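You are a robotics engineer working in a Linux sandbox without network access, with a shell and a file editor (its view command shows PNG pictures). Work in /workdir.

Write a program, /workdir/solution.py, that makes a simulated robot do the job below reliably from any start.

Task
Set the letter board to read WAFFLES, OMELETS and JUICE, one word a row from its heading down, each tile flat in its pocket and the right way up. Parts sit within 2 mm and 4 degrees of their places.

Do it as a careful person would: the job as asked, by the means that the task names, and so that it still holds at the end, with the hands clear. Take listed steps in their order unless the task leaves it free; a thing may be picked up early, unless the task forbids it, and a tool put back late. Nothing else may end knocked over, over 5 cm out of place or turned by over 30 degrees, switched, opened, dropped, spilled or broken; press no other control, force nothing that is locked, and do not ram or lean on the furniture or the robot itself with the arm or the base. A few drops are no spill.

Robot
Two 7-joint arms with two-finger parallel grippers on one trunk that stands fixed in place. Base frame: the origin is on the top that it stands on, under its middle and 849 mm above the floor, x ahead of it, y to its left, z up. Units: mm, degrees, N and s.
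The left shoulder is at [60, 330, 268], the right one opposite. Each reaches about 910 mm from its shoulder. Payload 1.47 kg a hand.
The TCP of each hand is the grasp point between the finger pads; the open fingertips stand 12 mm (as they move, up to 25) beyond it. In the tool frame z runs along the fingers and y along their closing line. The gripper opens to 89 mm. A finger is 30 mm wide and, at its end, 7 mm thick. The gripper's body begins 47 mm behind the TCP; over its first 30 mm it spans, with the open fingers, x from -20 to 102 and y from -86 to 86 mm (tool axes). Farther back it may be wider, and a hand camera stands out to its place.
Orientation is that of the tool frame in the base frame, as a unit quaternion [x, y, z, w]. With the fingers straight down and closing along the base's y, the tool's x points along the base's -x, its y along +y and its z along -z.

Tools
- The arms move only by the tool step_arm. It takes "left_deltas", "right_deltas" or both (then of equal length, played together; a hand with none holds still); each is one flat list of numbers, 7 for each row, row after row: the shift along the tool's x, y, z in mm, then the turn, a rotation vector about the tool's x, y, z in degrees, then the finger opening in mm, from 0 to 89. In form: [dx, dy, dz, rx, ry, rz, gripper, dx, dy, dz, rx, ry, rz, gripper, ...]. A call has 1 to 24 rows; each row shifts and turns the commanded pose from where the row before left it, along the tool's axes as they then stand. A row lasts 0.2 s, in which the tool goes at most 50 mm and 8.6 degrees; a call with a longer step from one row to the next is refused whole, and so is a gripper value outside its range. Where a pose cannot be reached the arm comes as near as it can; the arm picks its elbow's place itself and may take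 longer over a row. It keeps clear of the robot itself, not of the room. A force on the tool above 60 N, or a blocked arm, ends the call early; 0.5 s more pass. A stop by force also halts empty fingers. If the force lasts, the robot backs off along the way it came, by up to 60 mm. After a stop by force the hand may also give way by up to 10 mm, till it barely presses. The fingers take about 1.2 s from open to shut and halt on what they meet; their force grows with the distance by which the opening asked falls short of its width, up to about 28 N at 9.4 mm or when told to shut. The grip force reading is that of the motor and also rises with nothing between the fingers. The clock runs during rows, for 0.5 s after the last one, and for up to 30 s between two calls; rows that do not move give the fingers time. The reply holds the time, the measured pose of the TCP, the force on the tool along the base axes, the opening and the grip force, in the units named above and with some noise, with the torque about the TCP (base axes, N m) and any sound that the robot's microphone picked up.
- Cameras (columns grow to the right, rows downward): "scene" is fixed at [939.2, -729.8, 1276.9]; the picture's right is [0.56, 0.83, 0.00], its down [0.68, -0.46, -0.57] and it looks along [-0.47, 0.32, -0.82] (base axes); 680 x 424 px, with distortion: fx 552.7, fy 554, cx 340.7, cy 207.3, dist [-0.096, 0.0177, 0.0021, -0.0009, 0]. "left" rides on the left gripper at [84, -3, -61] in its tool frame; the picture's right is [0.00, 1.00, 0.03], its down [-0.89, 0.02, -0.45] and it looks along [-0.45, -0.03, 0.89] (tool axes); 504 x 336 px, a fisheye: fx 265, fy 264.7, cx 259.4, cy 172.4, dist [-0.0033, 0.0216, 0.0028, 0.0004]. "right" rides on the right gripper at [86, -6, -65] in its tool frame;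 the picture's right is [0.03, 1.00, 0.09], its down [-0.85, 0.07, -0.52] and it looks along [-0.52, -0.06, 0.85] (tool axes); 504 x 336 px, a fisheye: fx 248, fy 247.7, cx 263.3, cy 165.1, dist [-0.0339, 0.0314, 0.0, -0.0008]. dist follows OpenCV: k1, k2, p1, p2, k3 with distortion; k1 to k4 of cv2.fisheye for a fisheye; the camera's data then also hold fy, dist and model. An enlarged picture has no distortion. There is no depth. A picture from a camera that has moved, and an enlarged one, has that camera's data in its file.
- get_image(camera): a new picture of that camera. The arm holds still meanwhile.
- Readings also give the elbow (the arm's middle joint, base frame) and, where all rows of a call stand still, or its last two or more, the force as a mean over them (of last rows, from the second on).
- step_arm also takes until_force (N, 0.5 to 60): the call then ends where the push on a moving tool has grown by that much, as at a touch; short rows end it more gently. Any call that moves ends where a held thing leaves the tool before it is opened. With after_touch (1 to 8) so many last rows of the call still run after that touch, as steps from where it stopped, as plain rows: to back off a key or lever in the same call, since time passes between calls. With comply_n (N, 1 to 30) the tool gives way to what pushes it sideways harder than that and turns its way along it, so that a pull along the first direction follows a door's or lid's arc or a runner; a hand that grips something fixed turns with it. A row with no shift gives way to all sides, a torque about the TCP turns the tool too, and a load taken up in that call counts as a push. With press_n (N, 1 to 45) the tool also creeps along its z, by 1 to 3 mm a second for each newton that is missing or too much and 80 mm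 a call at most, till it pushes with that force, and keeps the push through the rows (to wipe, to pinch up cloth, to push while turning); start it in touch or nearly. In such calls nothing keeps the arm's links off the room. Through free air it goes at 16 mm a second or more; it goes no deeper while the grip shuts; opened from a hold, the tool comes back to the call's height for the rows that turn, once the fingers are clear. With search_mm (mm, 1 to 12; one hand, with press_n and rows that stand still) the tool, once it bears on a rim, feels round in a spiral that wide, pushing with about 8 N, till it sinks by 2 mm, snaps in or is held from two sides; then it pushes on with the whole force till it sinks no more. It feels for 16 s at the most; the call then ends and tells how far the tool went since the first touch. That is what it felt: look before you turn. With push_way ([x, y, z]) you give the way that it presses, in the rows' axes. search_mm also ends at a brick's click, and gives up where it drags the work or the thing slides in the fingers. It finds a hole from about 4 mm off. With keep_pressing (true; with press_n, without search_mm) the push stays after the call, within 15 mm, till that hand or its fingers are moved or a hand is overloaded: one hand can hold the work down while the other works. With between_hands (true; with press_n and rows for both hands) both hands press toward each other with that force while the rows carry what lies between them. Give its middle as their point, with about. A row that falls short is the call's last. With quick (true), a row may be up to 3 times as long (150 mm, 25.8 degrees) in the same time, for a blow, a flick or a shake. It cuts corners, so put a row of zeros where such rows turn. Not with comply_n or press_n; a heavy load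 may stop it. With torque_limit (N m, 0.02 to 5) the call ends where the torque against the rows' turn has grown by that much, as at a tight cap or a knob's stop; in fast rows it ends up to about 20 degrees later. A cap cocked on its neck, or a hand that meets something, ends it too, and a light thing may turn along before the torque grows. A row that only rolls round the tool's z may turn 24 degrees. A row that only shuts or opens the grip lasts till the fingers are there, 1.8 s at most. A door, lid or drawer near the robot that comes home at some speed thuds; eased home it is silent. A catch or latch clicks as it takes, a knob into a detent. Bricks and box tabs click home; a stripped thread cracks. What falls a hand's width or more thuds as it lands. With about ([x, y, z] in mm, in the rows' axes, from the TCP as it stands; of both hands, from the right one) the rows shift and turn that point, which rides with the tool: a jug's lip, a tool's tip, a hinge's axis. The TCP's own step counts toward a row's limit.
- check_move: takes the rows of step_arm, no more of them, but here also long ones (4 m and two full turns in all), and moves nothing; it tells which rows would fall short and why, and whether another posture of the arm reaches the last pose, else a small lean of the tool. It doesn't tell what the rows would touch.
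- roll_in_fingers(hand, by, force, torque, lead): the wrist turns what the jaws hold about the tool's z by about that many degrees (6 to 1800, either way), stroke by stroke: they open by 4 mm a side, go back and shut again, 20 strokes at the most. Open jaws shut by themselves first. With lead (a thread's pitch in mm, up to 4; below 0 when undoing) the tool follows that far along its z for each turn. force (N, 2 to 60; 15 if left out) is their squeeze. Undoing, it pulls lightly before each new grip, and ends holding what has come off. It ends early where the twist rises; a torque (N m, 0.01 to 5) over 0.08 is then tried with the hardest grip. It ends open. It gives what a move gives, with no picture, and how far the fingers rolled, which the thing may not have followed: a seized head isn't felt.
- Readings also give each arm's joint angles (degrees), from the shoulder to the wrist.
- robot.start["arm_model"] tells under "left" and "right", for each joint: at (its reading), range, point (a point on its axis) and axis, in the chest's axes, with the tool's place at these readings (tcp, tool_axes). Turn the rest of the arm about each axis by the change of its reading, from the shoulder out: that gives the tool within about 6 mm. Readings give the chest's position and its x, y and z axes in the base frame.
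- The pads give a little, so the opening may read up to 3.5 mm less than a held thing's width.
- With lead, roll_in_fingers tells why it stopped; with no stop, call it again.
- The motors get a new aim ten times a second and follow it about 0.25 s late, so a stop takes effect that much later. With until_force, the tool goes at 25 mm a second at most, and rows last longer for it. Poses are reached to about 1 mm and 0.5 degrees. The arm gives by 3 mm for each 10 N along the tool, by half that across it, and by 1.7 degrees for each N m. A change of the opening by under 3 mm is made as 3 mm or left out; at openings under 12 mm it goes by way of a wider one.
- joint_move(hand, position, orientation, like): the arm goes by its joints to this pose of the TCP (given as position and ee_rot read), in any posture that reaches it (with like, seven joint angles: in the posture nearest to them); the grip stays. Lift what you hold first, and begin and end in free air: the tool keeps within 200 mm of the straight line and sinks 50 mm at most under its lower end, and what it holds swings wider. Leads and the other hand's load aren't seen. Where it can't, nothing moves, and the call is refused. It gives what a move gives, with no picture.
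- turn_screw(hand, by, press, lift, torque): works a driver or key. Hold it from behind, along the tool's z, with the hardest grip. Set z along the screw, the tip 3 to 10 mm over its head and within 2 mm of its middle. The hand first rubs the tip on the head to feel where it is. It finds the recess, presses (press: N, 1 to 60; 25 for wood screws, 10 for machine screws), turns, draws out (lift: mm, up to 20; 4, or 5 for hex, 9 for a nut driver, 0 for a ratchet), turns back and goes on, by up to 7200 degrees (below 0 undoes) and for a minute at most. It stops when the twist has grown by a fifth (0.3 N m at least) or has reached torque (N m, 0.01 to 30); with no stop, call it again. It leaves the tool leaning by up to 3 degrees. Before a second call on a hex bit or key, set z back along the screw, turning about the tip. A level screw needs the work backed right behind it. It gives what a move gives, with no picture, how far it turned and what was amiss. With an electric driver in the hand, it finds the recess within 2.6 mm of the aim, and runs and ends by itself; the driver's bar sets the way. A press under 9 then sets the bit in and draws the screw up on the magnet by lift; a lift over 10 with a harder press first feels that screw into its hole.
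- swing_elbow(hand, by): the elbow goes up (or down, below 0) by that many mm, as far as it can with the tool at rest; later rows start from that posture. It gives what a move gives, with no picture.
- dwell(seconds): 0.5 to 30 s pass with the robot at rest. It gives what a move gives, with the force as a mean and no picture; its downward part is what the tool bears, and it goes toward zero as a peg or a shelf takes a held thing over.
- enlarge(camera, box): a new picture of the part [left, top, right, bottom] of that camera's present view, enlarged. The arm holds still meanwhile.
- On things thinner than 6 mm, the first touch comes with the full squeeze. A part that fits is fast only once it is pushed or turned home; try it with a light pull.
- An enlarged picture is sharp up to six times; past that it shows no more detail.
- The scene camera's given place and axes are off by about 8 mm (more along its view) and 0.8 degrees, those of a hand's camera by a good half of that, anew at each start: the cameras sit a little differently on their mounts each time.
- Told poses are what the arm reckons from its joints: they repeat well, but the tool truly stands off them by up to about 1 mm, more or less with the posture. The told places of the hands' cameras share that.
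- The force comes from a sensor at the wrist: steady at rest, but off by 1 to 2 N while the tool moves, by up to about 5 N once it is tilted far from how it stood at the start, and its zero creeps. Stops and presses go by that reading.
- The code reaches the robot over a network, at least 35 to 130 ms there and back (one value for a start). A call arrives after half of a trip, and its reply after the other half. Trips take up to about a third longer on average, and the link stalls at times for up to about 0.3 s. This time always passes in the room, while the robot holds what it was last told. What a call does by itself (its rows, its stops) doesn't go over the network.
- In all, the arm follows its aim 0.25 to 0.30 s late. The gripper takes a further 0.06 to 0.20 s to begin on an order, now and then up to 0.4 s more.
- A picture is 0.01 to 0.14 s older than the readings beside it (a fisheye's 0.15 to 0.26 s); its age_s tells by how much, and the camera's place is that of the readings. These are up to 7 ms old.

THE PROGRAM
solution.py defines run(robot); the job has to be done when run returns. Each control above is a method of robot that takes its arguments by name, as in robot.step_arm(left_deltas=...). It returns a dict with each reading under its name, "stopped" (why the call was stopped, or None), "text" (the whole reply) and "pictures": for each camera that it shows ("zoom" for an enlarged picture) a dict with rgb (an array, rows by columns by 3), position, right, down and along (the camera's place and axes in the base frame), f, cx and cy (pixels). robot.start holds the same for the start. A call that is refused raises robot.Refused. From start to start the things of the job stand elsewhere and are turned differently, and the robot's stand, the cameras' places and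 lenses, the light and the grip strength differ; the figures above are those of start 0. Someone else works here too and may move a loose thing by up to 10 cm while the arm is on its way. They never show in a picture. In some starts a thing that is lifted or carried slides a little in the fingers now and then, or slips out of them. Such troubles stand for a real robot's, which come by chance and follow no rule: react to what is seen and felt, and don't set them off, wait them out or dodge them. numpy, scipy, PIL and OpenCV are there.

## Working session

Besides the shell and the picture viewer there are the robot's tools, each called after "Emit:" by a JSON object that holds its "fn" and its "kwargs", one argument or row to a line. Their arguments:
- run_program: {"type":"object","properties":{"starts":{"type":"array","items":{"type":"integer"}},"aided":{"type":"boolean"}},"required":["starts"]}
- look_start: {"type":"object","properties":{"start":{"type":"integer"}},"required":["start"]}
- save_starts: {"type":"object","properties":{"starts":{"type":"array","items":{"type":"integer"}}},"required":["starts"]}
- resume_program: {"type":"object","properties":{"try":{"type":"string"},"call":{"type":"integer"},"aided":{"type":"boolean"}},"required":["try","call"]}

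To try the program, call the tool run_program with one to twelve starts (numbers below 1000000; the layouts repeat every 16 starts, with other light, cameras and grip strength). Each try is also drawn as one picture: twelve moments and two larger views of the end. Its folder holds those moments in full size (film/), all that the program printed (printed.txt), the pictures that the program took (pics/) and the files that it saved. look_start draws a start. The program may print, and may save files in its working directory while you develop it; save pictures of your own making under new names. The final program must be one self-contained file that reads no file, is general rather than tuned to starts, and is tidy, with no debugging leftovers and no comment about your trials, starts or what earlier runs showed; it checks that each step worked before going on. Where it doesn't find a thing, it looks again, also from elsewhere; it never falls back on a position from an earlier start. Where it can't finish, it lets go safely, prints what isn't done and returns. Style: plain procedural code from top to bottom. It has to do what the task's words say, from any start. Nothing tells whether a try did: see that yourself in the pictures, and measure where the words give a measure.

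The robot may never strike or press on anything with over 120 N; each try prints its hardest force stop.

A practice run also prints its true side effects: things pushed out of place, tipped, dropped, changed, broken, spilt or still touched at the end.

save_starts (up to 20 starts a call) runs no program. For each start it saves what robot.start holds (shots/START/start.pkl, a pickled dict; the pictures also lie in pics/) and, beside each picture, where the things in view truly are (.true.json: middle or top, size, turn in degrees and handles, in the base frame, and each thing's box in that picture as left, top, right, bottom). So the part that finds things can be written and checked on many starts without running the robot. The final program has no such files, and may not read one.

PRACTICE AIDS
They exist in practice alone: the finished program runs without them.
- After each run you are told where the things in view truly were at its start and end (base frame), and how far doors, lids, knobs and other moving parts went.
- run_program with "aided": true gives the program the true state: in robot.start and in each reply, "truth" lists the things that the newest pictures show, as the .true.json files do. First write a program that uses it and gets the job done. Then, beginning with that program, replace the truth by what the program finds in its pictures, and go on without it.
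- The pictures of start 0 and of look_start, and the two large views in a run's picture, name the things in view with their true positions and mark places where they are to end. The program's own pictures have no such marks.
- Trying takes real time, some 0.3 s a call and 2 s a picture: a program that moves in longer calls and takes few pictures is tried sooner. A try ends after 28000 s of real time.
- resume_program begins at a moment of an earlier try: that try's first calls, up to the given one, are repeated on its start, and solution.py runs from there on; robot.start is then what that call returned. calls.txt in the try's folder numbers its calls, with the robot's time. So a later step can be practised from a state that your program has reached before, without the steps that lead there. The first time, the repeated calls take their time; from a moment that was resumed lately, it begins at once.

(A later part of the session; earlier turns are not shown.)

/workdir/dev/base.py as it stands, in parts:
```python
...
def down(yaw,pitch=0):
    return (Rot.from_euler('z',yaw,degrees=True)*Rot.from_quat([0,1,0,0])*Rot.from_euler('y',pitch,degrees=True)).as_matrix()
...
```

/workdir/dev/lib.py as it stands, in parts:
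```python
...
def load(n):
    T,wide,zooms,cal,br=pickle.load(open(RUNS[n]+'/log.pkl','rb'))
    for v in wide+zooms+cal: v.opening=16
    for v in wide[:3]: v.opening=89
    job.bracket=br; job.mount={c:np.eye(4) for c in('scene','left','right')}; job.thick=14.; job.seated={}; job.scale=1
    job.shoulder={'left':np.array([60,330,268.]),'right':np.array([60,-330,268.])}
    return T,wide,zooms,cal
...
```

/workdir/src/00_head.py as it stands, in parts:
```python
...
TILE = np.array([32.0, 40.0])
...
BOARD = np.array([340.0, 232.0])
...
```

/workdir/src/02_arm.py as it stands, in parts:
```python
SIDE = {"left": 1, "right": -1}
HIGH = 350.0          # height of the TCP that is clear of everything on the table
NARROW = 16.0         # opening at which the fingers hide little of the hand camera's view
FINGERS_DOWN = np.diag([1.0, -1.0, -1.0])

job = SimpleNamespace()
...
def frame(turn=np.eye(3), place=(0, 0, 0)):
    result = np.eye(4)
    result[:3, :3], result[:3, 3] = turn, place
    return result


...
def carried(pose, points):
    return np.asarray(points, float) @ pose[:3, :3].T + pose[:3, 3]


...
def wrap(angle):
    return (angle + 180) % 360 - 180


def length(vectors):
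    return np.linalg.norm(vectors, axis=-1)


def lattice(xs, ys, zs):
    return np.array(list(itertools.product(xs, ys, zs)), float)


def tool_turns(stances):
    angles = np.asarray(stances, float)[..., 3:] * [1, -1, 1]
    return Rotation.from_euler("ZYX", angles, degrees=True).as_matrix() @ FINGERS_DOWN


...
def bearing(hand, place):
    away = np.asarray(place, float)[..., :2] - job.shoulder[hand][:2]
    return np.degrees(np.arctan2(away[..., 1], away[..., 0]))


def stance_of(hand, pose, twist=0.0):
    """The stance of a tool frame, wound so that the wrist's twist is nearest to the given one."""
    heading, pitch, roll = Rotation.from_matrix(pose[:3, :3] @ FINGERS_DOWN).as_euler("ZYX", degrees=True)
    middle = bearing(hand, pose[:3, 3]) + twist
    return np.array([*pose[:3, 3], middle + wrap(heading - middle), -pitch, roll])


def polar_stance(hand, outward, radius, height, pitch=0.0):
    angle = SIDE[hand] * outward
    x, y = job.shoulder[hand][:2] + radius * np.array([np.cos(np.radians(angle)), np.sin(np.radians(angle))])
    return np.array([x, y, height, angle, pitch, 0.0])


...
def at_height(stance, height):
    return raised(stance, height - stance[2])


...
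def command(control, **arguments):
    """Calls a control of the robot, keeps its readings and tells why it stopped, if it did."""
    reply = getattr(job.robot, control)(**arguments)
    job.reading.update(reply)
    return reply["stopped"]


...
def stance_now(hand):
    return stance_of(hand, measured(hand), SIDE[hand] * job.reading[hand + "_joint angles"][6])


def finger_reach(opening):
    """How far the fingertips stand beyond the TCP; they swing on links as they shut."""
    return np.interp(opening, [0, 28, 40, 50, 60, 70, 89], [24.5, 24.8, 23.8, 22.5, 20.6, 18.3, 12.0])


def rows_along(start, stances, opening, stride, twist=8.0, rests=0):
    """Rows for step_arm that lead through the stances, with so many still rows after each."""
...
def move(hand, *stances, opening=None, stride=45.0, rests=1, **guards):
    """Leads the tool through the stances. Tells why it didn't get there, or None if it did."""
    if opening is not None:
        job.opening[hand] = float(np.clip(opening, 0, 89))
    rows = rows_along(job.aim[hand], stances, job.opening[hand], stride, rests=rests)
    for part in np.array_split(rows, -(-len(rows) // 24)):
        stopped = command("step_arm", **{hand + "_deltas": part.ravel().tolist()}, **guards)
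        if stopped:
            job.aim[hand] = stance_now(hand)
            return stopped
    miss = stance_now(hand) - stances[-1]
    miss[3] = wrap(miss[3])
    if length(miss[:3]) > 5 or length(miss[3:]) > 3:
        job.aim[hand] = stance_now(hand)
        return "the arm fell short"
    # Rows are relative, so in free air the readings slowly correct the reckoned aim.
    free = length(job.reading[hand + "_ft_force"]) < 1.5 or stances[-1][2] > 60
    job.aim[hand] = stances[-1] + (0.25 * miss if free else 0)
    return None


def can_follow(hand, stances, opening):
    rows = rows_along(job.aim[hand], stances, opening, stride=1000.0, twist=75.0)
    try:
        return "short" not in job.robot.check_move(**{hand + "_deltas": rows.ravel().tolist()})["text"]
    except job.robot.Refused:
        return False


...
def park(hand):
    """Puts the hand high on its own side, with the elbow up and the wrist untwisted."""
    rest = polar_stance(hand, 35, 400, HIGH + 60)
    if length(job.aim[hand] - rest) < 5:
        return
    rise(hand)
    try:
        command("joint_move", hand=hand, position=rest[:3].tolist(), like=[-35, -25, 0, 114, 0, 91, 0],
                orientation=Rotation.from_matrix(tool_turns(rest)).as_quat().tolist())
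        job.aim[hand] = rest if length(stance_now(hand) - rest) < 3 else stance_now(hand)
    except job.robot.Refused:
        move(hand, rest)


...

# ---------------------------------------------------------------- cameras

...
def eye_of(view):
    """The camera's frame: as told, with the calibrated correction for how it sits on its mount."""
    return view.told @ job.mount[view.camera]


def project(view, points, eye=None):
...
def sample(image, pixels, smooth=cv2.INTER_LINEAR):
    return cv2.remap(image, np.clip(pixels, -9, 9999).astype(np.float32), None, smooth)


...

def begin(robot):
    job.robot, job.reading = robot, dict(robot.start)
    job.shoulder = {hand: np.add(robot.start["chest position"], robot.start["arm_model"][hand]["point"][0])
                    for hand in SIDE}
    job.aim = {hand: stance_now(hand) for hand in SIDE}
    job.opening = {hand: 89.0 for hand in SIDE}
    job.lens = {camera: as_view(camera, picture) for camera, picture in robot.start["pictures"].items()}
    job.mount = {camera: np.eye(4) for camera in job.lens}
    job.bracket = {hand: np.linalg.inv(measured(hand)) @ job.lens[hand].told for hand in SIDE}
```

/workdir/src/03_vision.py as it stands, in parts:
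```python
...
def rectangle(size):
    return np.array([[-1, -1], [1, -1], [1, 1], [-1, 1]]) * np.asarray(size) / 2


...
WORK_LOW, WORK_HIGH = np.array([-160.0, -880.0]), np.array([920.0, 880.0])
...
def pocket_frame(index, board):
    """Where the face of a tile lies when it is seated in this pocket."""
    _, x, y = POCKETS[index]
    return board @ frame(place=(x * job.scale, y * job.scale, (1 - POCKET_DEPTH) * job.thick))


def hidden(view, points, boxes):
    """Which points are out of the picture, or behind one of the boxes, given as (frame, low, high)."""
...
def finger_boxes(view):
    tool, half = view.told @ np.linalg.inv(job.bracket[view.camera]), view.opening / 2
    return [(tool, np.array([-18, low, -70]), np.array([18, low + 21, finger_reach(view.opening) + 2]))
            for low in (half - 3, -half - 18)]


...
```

```bash
cd /workdir; python - <<'EOF'
import re
s=open('src/02_arm.py').read()
s=s.replace('''def stance_of(hand, pose, twist=0.0):
    """The stance of a tool frame, wound so that the wrist's twist is nearest to the given one."""
    heading, pitch, roll = Rotation.from_matrix(pose[:3, :3] @ FINGERS_DOWN).as_euler("ZYX", degrees=True)
    middle = bearing(hand, pose[:3, 3]) + twist
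    return np.array([*pose[:3, 3], middle + wrap(heading - middle), -pitch, roll])
''','''def stance_of(hand, poses, twist=0.0):
    """The stances of tool frames, wound so that the wrist's twist is nearest to the given one."""
    heading, pitch, roll = Rotation.from_matrix(poses[..., :3, :3] @ FINGERS_DOWN).as_euler("ZYX", degrees=True).T
    middle = bearing(hand, poses[..., :3, 3]) + twist
    return np.array([*poses[..., :3, 3].T, middle + wrap(heading - middle), -pitch, roll]).T


def stance_near(hand, pose):
    """The stance of a tool frame close to the present one."""
    return stance_of(hand, pose, job.aim[hand][3] - bearing(hand, job.aim[hand]))
''')
s=s.replace('''def lattice(xs, ys, zs):
    return np.array(list(itertools.product(xs, ys, zs)), float)
''','''def lattice(xs, ys, zs):
    return np.stack(np.meshgrid(xs, ys, zs, indexing="ij"), axis=-1).reshape(-1, 3).astype(float)
''')
s=s.replace('''    free = length(job.reading[hand + "_ft_force"]) < 1.5 or stances[-1][2] > 60
    job.aim[hand] = stances[-1] + (0.25 * miss if free else 0)
''','''    job.aim[hand] = stances[-1] + (0.25 * miss if moving and not guards else 0)
''').replace('''    rows = rows_along(job.aim[hand], stances, job.opening[hand], stride, rests=rests)
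''','''    rows = rows_along(job.aim[hand], stances, job.opening[hand], stride, rests=rests)
    moving = np.abs(rows[:, :6]).max() > 0.01
''')
i=s.index('def can_follow'); j=s.index('# ---------------------------------------------------------------- cameras')
s=s[:i]+'''def set_fingers(hand, opening):
    """Opens or shuts the fingers with the arm at rest, and tells the width at which they end."""
    move(hand, job.aim[hand], opening=opening)
    return job.reading[hand + "_gripper_width"]


def can_follow(hand, stances, opening):
    rows = rows_along(job.aim[hand], stances, opening, stride=1000.0, twist=75.0)
    try:
        return "short" not in job.robot.check_move(**{hand + "_deltas": rows.ravel().tolist()})["text"]
    except job.robot.Refused:
        return False


'''+s[j:]
i=s.index('\n\ndef begin(robot)')
s=s[:i]
open('src/02_arm.py','w').write(s)
EOF
cat > src/04_space.py <<'EOF'


# ---------------------------------------------------------------- what is in the way
# A relief holds the height of whatever stands on each cell of the work area.

def corners_of(pose, size):
    return carried(pose, np.insert(rectangle(size), 2, 0, axis=1))


def flat_relief(height, cell):
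    return np.full(np.round((WORK_HIGH - WORK_LOW) / cell).astype(int), height, np.float32)


def cells_of(relief, points):
    spots = np.round((points[..., :2] - WORK_LOW) / (WORK_HIGH - WORK_LOW) * relief.shape).astype(np.int32)
    return np.clip(spots, 0, np.array(relief.shape, np.int32) - 1)


def stamp(relief, points, height):
    """Writes a height over the convex hull of the points."""
    cv2.fillConvexPoly(relief, cv2.convexHull(np.ascontiguousarray(cells_of(relief, points)[:, ::-1])), float(height))


def depth_in(relief, points):
    """How far the points lie under the relief's surface."""
    spots = cells_of(relief, points)
    return relief[spots[..., 0], spots[..., 1]] - points[..., 2]


def disc(radius):
    return cv2.getStructuringElement(cv2.MORPH_ELLIPSE, (2 * radius + 1,) * 2)


def ground_relief(without=None):
    """The relief of the table, the board and the tiles, with a small margin round each."""
    ground = flat_relief(job.table, 1.0)
    stamp(ground, corners_of(job.board, BOARD * job.scale + 4), job.board[2, 3] - 1.5)
    poses = [pocket_frame(index, job.board) for index in job.seated]
    poses += [tile.pose for tile in job.tiles if tile is not without]
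    for pose in sorted(poses, key=lambda pose: pose[2, 3]):
        corners = corners_of(pose, TILE * job.scale + 3)
        stamp(ground, corners, corners[:, 2].max())
    return ground


def judge_table(views, places, work):
    """Lays the views flat on the table and tells where each shows bare table (below 0) or something else (above 0).

    Returns these verdicts with their cameras' places, the extent of the table's top, and where that is bare.
    """
    around = cv2.dilate(work, disc(16)) > cv2.dilate(work, disc(5))
    eyes, looks, glaring = [], [], []
    for view in views:
        flat = sample(view.rgb, project(view, places.reshape(*work.shape, 3)))
        shades = np.log(cv2.GaussianBlur(flat + np.float32(10), (0, 0), 0.7))
        tints = np.dstack([shades[..., ::2] - shades[..., 1:2], shades[..., 1]])
        shown = ~hidden(view, places, finger_boxes(view)).reshape(work.shape)
        shown = cv2.morphologyEx(shown.astype(np.uint8), cv2.MORPH_OPEN, disc(12)) > 0
        if np.sum(shown & around) > 500:
            eyes.append(eye_of(view)[:3, 3])
            looks.append(np.ma.array(tints - np.median(tints[shown & around], axis=0), mask=np.dstack([~shown] * 3)))
            glaring.append(cv2.dilate(cv2.erode(shades.max(axis=2), disc(2)), disc(5)) > np.log(225))
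    looks = np.ma.stack(looks)
    shown = ~looks.mask[..., 0]
    bare = shown & (length(looks.data / [0.075, 0.06, 0.9]) < 1)
    # Patches of sunlight glare, and lie at the same place in every view.
    steady = shown & (length((looks - np.ma.median(looks, axis=0)).data / [0.07, 0.05, 0.25]) < 1)
    sunlit = steady & ~bare & glaring & (2 * steady.sum(axis=0) > shown.sum(axis=0))
    mostly_bare = (2 * bare.sum(axis=0) > shown.sum(axis=0)).astype(np.uint8)
    _, patches = cv2.connectedComponents(cv2.morphologyEx(mostly_bare, cv2.MORPH_OPEN, disc(2)))
    free = np.isin(patches, patches[around]) & (patches > 0) | (cv2.dilate(work, disc(4)) > 0)
    top = np.zeros_like(work)
    stamp(top, places[free.ravel()], 1)
    top = cv2.erode(top, disc(3))
    verdicts = (shown & ~bare & ~sunlit) * (top > cv2.dilate(work, disc(2))) - 2.5 * bare - 1.5 * sunlit
    return list(zip(eyes, verdicts.astype(np.float32))), top, free


def map_table(views, board):
    """Maps the other things on the table by carving away all space through which bare table is seen.

    Also lists the bare spots where a tile can be put down. board is the board's frame in these views.
    """
    cell = 4.0
    places = lattice(*(np.arange(low, high, cell) for low, high in zip(WORK_LOW, WORK_HIGH)), [job.table])
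    work = flat_relief(0, cell)
    for pose, size in [(board, BOARD), *((tile.pose, TILE) for tile in job.tiles)]:
        stamp(work, corners_of(pose, size * job.scale), 1)
    verdicts, top, free = judge_table(views, places, work)
    robot_gaps = robot_gap(places[:, None]).reshape(work.shape)
    suspect = (top > cv2.dilate(work, disc(4))) & (robot_gaps > 90)
    standing, heights = np.zeros(work.shape, bool), flat_relief(0, cell)
    for height in np.arange(20, TALLEST, 10):
        votes = flat_relief(0, cell)
        for eye, verdict in verdicts:
            ratio = (eye[2] - job.table) / max(eye[2] - job.table - height, 1)
            column, row = (1 - ratio) * (eye[1::-1] - WORK_LOW[::-1]) / cell
            votes += cv2.warpAffine(verdict, np.array([[ratio, 0, column], [0, ratio, row]]), work.shape[::-1],
                                    flags=cv2.INTER_LINEAR | cv2.WARP_INVERSE_MAP)
        standing = suspect & (standing & (votes >= 0) | (votes >= 2) & (height <= 60))
        heights[standing] = min(1.1 * height + 20, TALLEST)
    heights = cv2.dilate(heights, disc(5)) * (1 - cv2.dilate(work, disc(7)))
    job.obstacles = heights + np.float32(job.table)
    roomy = cv2.erode(free.astype(np.uint8), disc(12)) & (cv2.dilate(heights, disc(22)) < 50) & (robot_gaps > 140)
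    job.spots = places.reshape(*work.shape, 3)[::5, ::5][roomy[::5, ::5] > 0]


def free_spots(ground):
    """The bare spots with no tile or board near, those closest to the board first."""
    around = lattice(*[np.linspace(-48, 48, 7)] * 2, [3])
    spots = job.spots[depth_in(ground, job.spots[:, None] + around).max(axis=1) < 0]
    return spots[np.argsort(length(spots - job.board[:3, 3]))]


# Points on the gripper's links, camera bracket, plug box, body and wrist, in the tool frame.
HAND_BODY = np.vstack([lattice([-20, 0, 20], np.linspace(-82, 82, 8), [-47, -77]),
                       lattice([42, 64, 86, 106], [-20, 0, 20], [-48, -90]),
                       lattice([-62, -42], [-12, 12], [-47, -105]),
                       lattice([-42, 0, 42], [-60, -20, 20, 60], [-77, -150]),
                       lattice([-32, 0, 32], [-32, 0, 32], [-195, -240, -290])])


def hand_points(opening, reach):
    section = ((0, reach), (7, reach), (8.5, reach - 10), (11, reach - 20), (20, -15), (40, -32))
    fingers = [(x, side * (opening / 2 + out), z) for x in np.linspace(-15, 15, 5) for side in (-1, 1) for out, z in section]
    return np.vstack([fingers, HAND_BODY])


def points_at(stances, points):
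    return points @ np.swapaxes(tool_turns(stances), -1, -2) + stances[..., None, :3]


def robot_gap(points):
    """The least distance of each set of points from the arms' pedestals and from the mast between them."""
    pedestal = np.interp(points[..., 2], [0, 3, 20, 28, 150, 200], [65, 58, 58, 52, 52, 98])
    mast = np.interp(points[..., 2], [45, 55, 110, 130], [46, 14, 14, 6])
    gaps = [length(points[..., :2] - shoulder[:2]) - pedestal for shoulder in job.shoulder.values()]
    return np.min([*gaps, length(points[..., :2]) - mast], axis=(0, -1))


def hindrance(points, ground):
    """A cost for each set of points that grows as it runs into the ground, other things or the robot."""
    return (150 * np.sqrt(np.sum(depth_in(ground, points) > 0, axis=-1))
            + 25 * np.sqrt(np.sum(depth_in(job.obstacles, points) > 0, axis=-1))
            + 0.5 * np.maximum(22 - robot_gap(points), 0) ** 2)


def strain(hand, stances):
    """A cost for stances at which the arm is stretched or folded too far, or its wrist is wound up."""
    along = tool_turns(stances)[..., 2]
    wrist = stances[..., :3] - WRIST_BEHIND * along
    ahead = np.sum((wrist - job.shoulder[hand]) * along, axis=-1)
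    span = np.hypot(ahead, length(wrist - job.shoulder[hand] - ahead[..., None] * along) - WRIST_ASIDE)
    twist = np.abs(stances[..., 3] - bearing(hand, wrist))
    return 8 * np.abs(span - np.clip(span, *WRIST_SPAN)) + 3 * np.maximum(twist - 155, 0)


# ---------------------------------------------------------------- travelling

def routes(hand, goal, opening):
    """Ways to a stance that lead over or round everything known, the easiest first."""
    start = job.aim[hand]
    if length((goal - start)[:3]) < 30 and length((goal - start)[3:]) < 20:
        return [[start, at_height(goal, max(start[2], goal[2])), goal]]
    points = hand_points(opening, finger_reach(0))
    if job.load and job.load.hand == hand:
        underside = lattice(*(np.linspace(-0.5, 0.5, 3) * side for side in TILE * job.scale), [-job.thick])
        points = np.vstack([points, carried(job.load.pose, underside)])
    detours = lattice(*[np.linspace(-210, 210, 7)] * 2, [0, 0.5, 1])
    bends = start + (goal - start) * detours[:, 2:]
    bends[:, :3] = (start + goal)[:3] / 2 + detours * [1, 1, 0]
    sloping = np.concatenate([np.linspace(start, bends, 12, endpoint=False, axis=1),
                              np.linspace(bends, goal, 13, axis=1)], axis=1)
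    paths = np.concatenate([sloping, sloping])
    paths[:len(sloping), :, 2] = max(start[2], goal[2])
    swept = points_at(paths.reshape(-1, 6), points).reshape(*paths.shape[:2], -1, 3)
    lifts = np.maximum(depth_in(ground_relief(), swept), depth_in(job.obstacles, swept)).max(axis=2) + HEADROOM
    lifts = ndimage.maximum_filter1d(np.maximum(lifts, 0), 7, axis=1)[:, ::3]
    paths, swept = paths[:, ::3], swept[:, ::3]
    paths[..., 2] += lifts
    swept[..., 2] += lifts[..., None]
    costs = (length(np.diff(paths[..., :3], axis=1)).sum(axis=1) + 2 * lifts.max(axis=1)
             + strain(hand, paths.reshape(-1, 6)).reshape(lifts.shape).sum(axis=1)
             + 0.2 * np.sum(np.maximum(40 - robot_gap(swept), 0) ** 2, axis=1)
             + np.tile(np.abs(detours[:, 2] - 0.5), 2) * 20 + np.repeat([0, abs(start[2] - goal[2])], len(sloping)))
    return [[*paths[index], goal] for index in np.argsort(costs)[[0, 2, 5, 10, 18, 30]]]


def follow(hand, route, opening):
    """Goes up, across and down along a route. Tells why it didn't arrive, or None if it did."""
    stopped = move(hand, route[0]) if route[0][2] > job.aim[hand][2] + 1 else None
    return stopped or move(hand, *route[1:-1], opening=opening, rests=0) or move(hand, route[-1], stride=30, rests=2)


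def travel(hand, goal, opening=None):
    """Takes the hand to a stance by a clear way, and tells whether it got there."""
    opening = job.opening[hand] if opening is None else opening
    for route in routes(hand, goal, opening):
        if can_follow(hand, route, opening):
            return not follow(hand, route, opening)
    return False


def rise(hand):
    """Takes the hand up to the clear height, drawing it in or out to where the arm is at ease."""
    now = job.aim[hand]
    if now[2] < HIGH - 5:
        radius = length(now[:2] - job.shoulder[hand][:2])
        top = polar_stance(hand, SIDE[hand] * bearing(hand, now), np.clip(radius, 330, 600), HIGH)
        top[3] = now[3]
        move(hand, top)


def park(hand):
    """Puts the hand high on its own side, with the elbow up and the wrist untwisted."""
    rest = polar_stance(hand, 35, 400, HIGH + 60)
    if length(job.aim[hand] - rest) < 5:
        return
    if job.aim[hand][2] < HIGH - 5 and not travel(hand, rest):
        rise(hand)
    try:
        command("joint_move", hand=hand, position=rest[:3].tolist(), like=[-35, -25, 0, 114, 0, 91, 0],
                orientation=Rotation.from_matrix(tool_turns(rest)).as_quat().tolist())
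        job.aim[hand] = rest if length(stance_now(hand) - rest) < 3 else stance_now(hand)
    except job.robot.Refused:
        travel(hand, rest)


def take_turn(hand):
    """Gets the other hand out of the way."""
    park("left" if hand == "right" else "right")
    job.hand = hand
EOF
python - <<'EOF'
s=open('/workdir/src/02_arm.py').read()
s=s.replace('''HIGH = 350.0          # height of the TCP that is clear of everything on the table
NARROW = 16.0         # opening at which the fingers hide little of the hand camera's view
''','''TALLEST = 300.0           # the tallest thing that is reckoned with on the table
HIGH = 350.0              # height of the TCP that is clear of it
HEADROOM = 9.0            # least clearance under a travelling hand and its load
NARROW = 16.0             # opening at which the fingers hide little of the hand camera's view
WRIST_BEHIND = 247.0      # the wrist's middle lies this far behind the TCP
WRIST_ASIDE = 76.0        # and this far off the tool's axis, toward the shoulder
WRIST_SPAN = (118, 630)   # its easy range of distances from the shoulder
''')
open('/workdir/src/02_arm.py','w').write(s)
EOF
```

```text
(no output)
```

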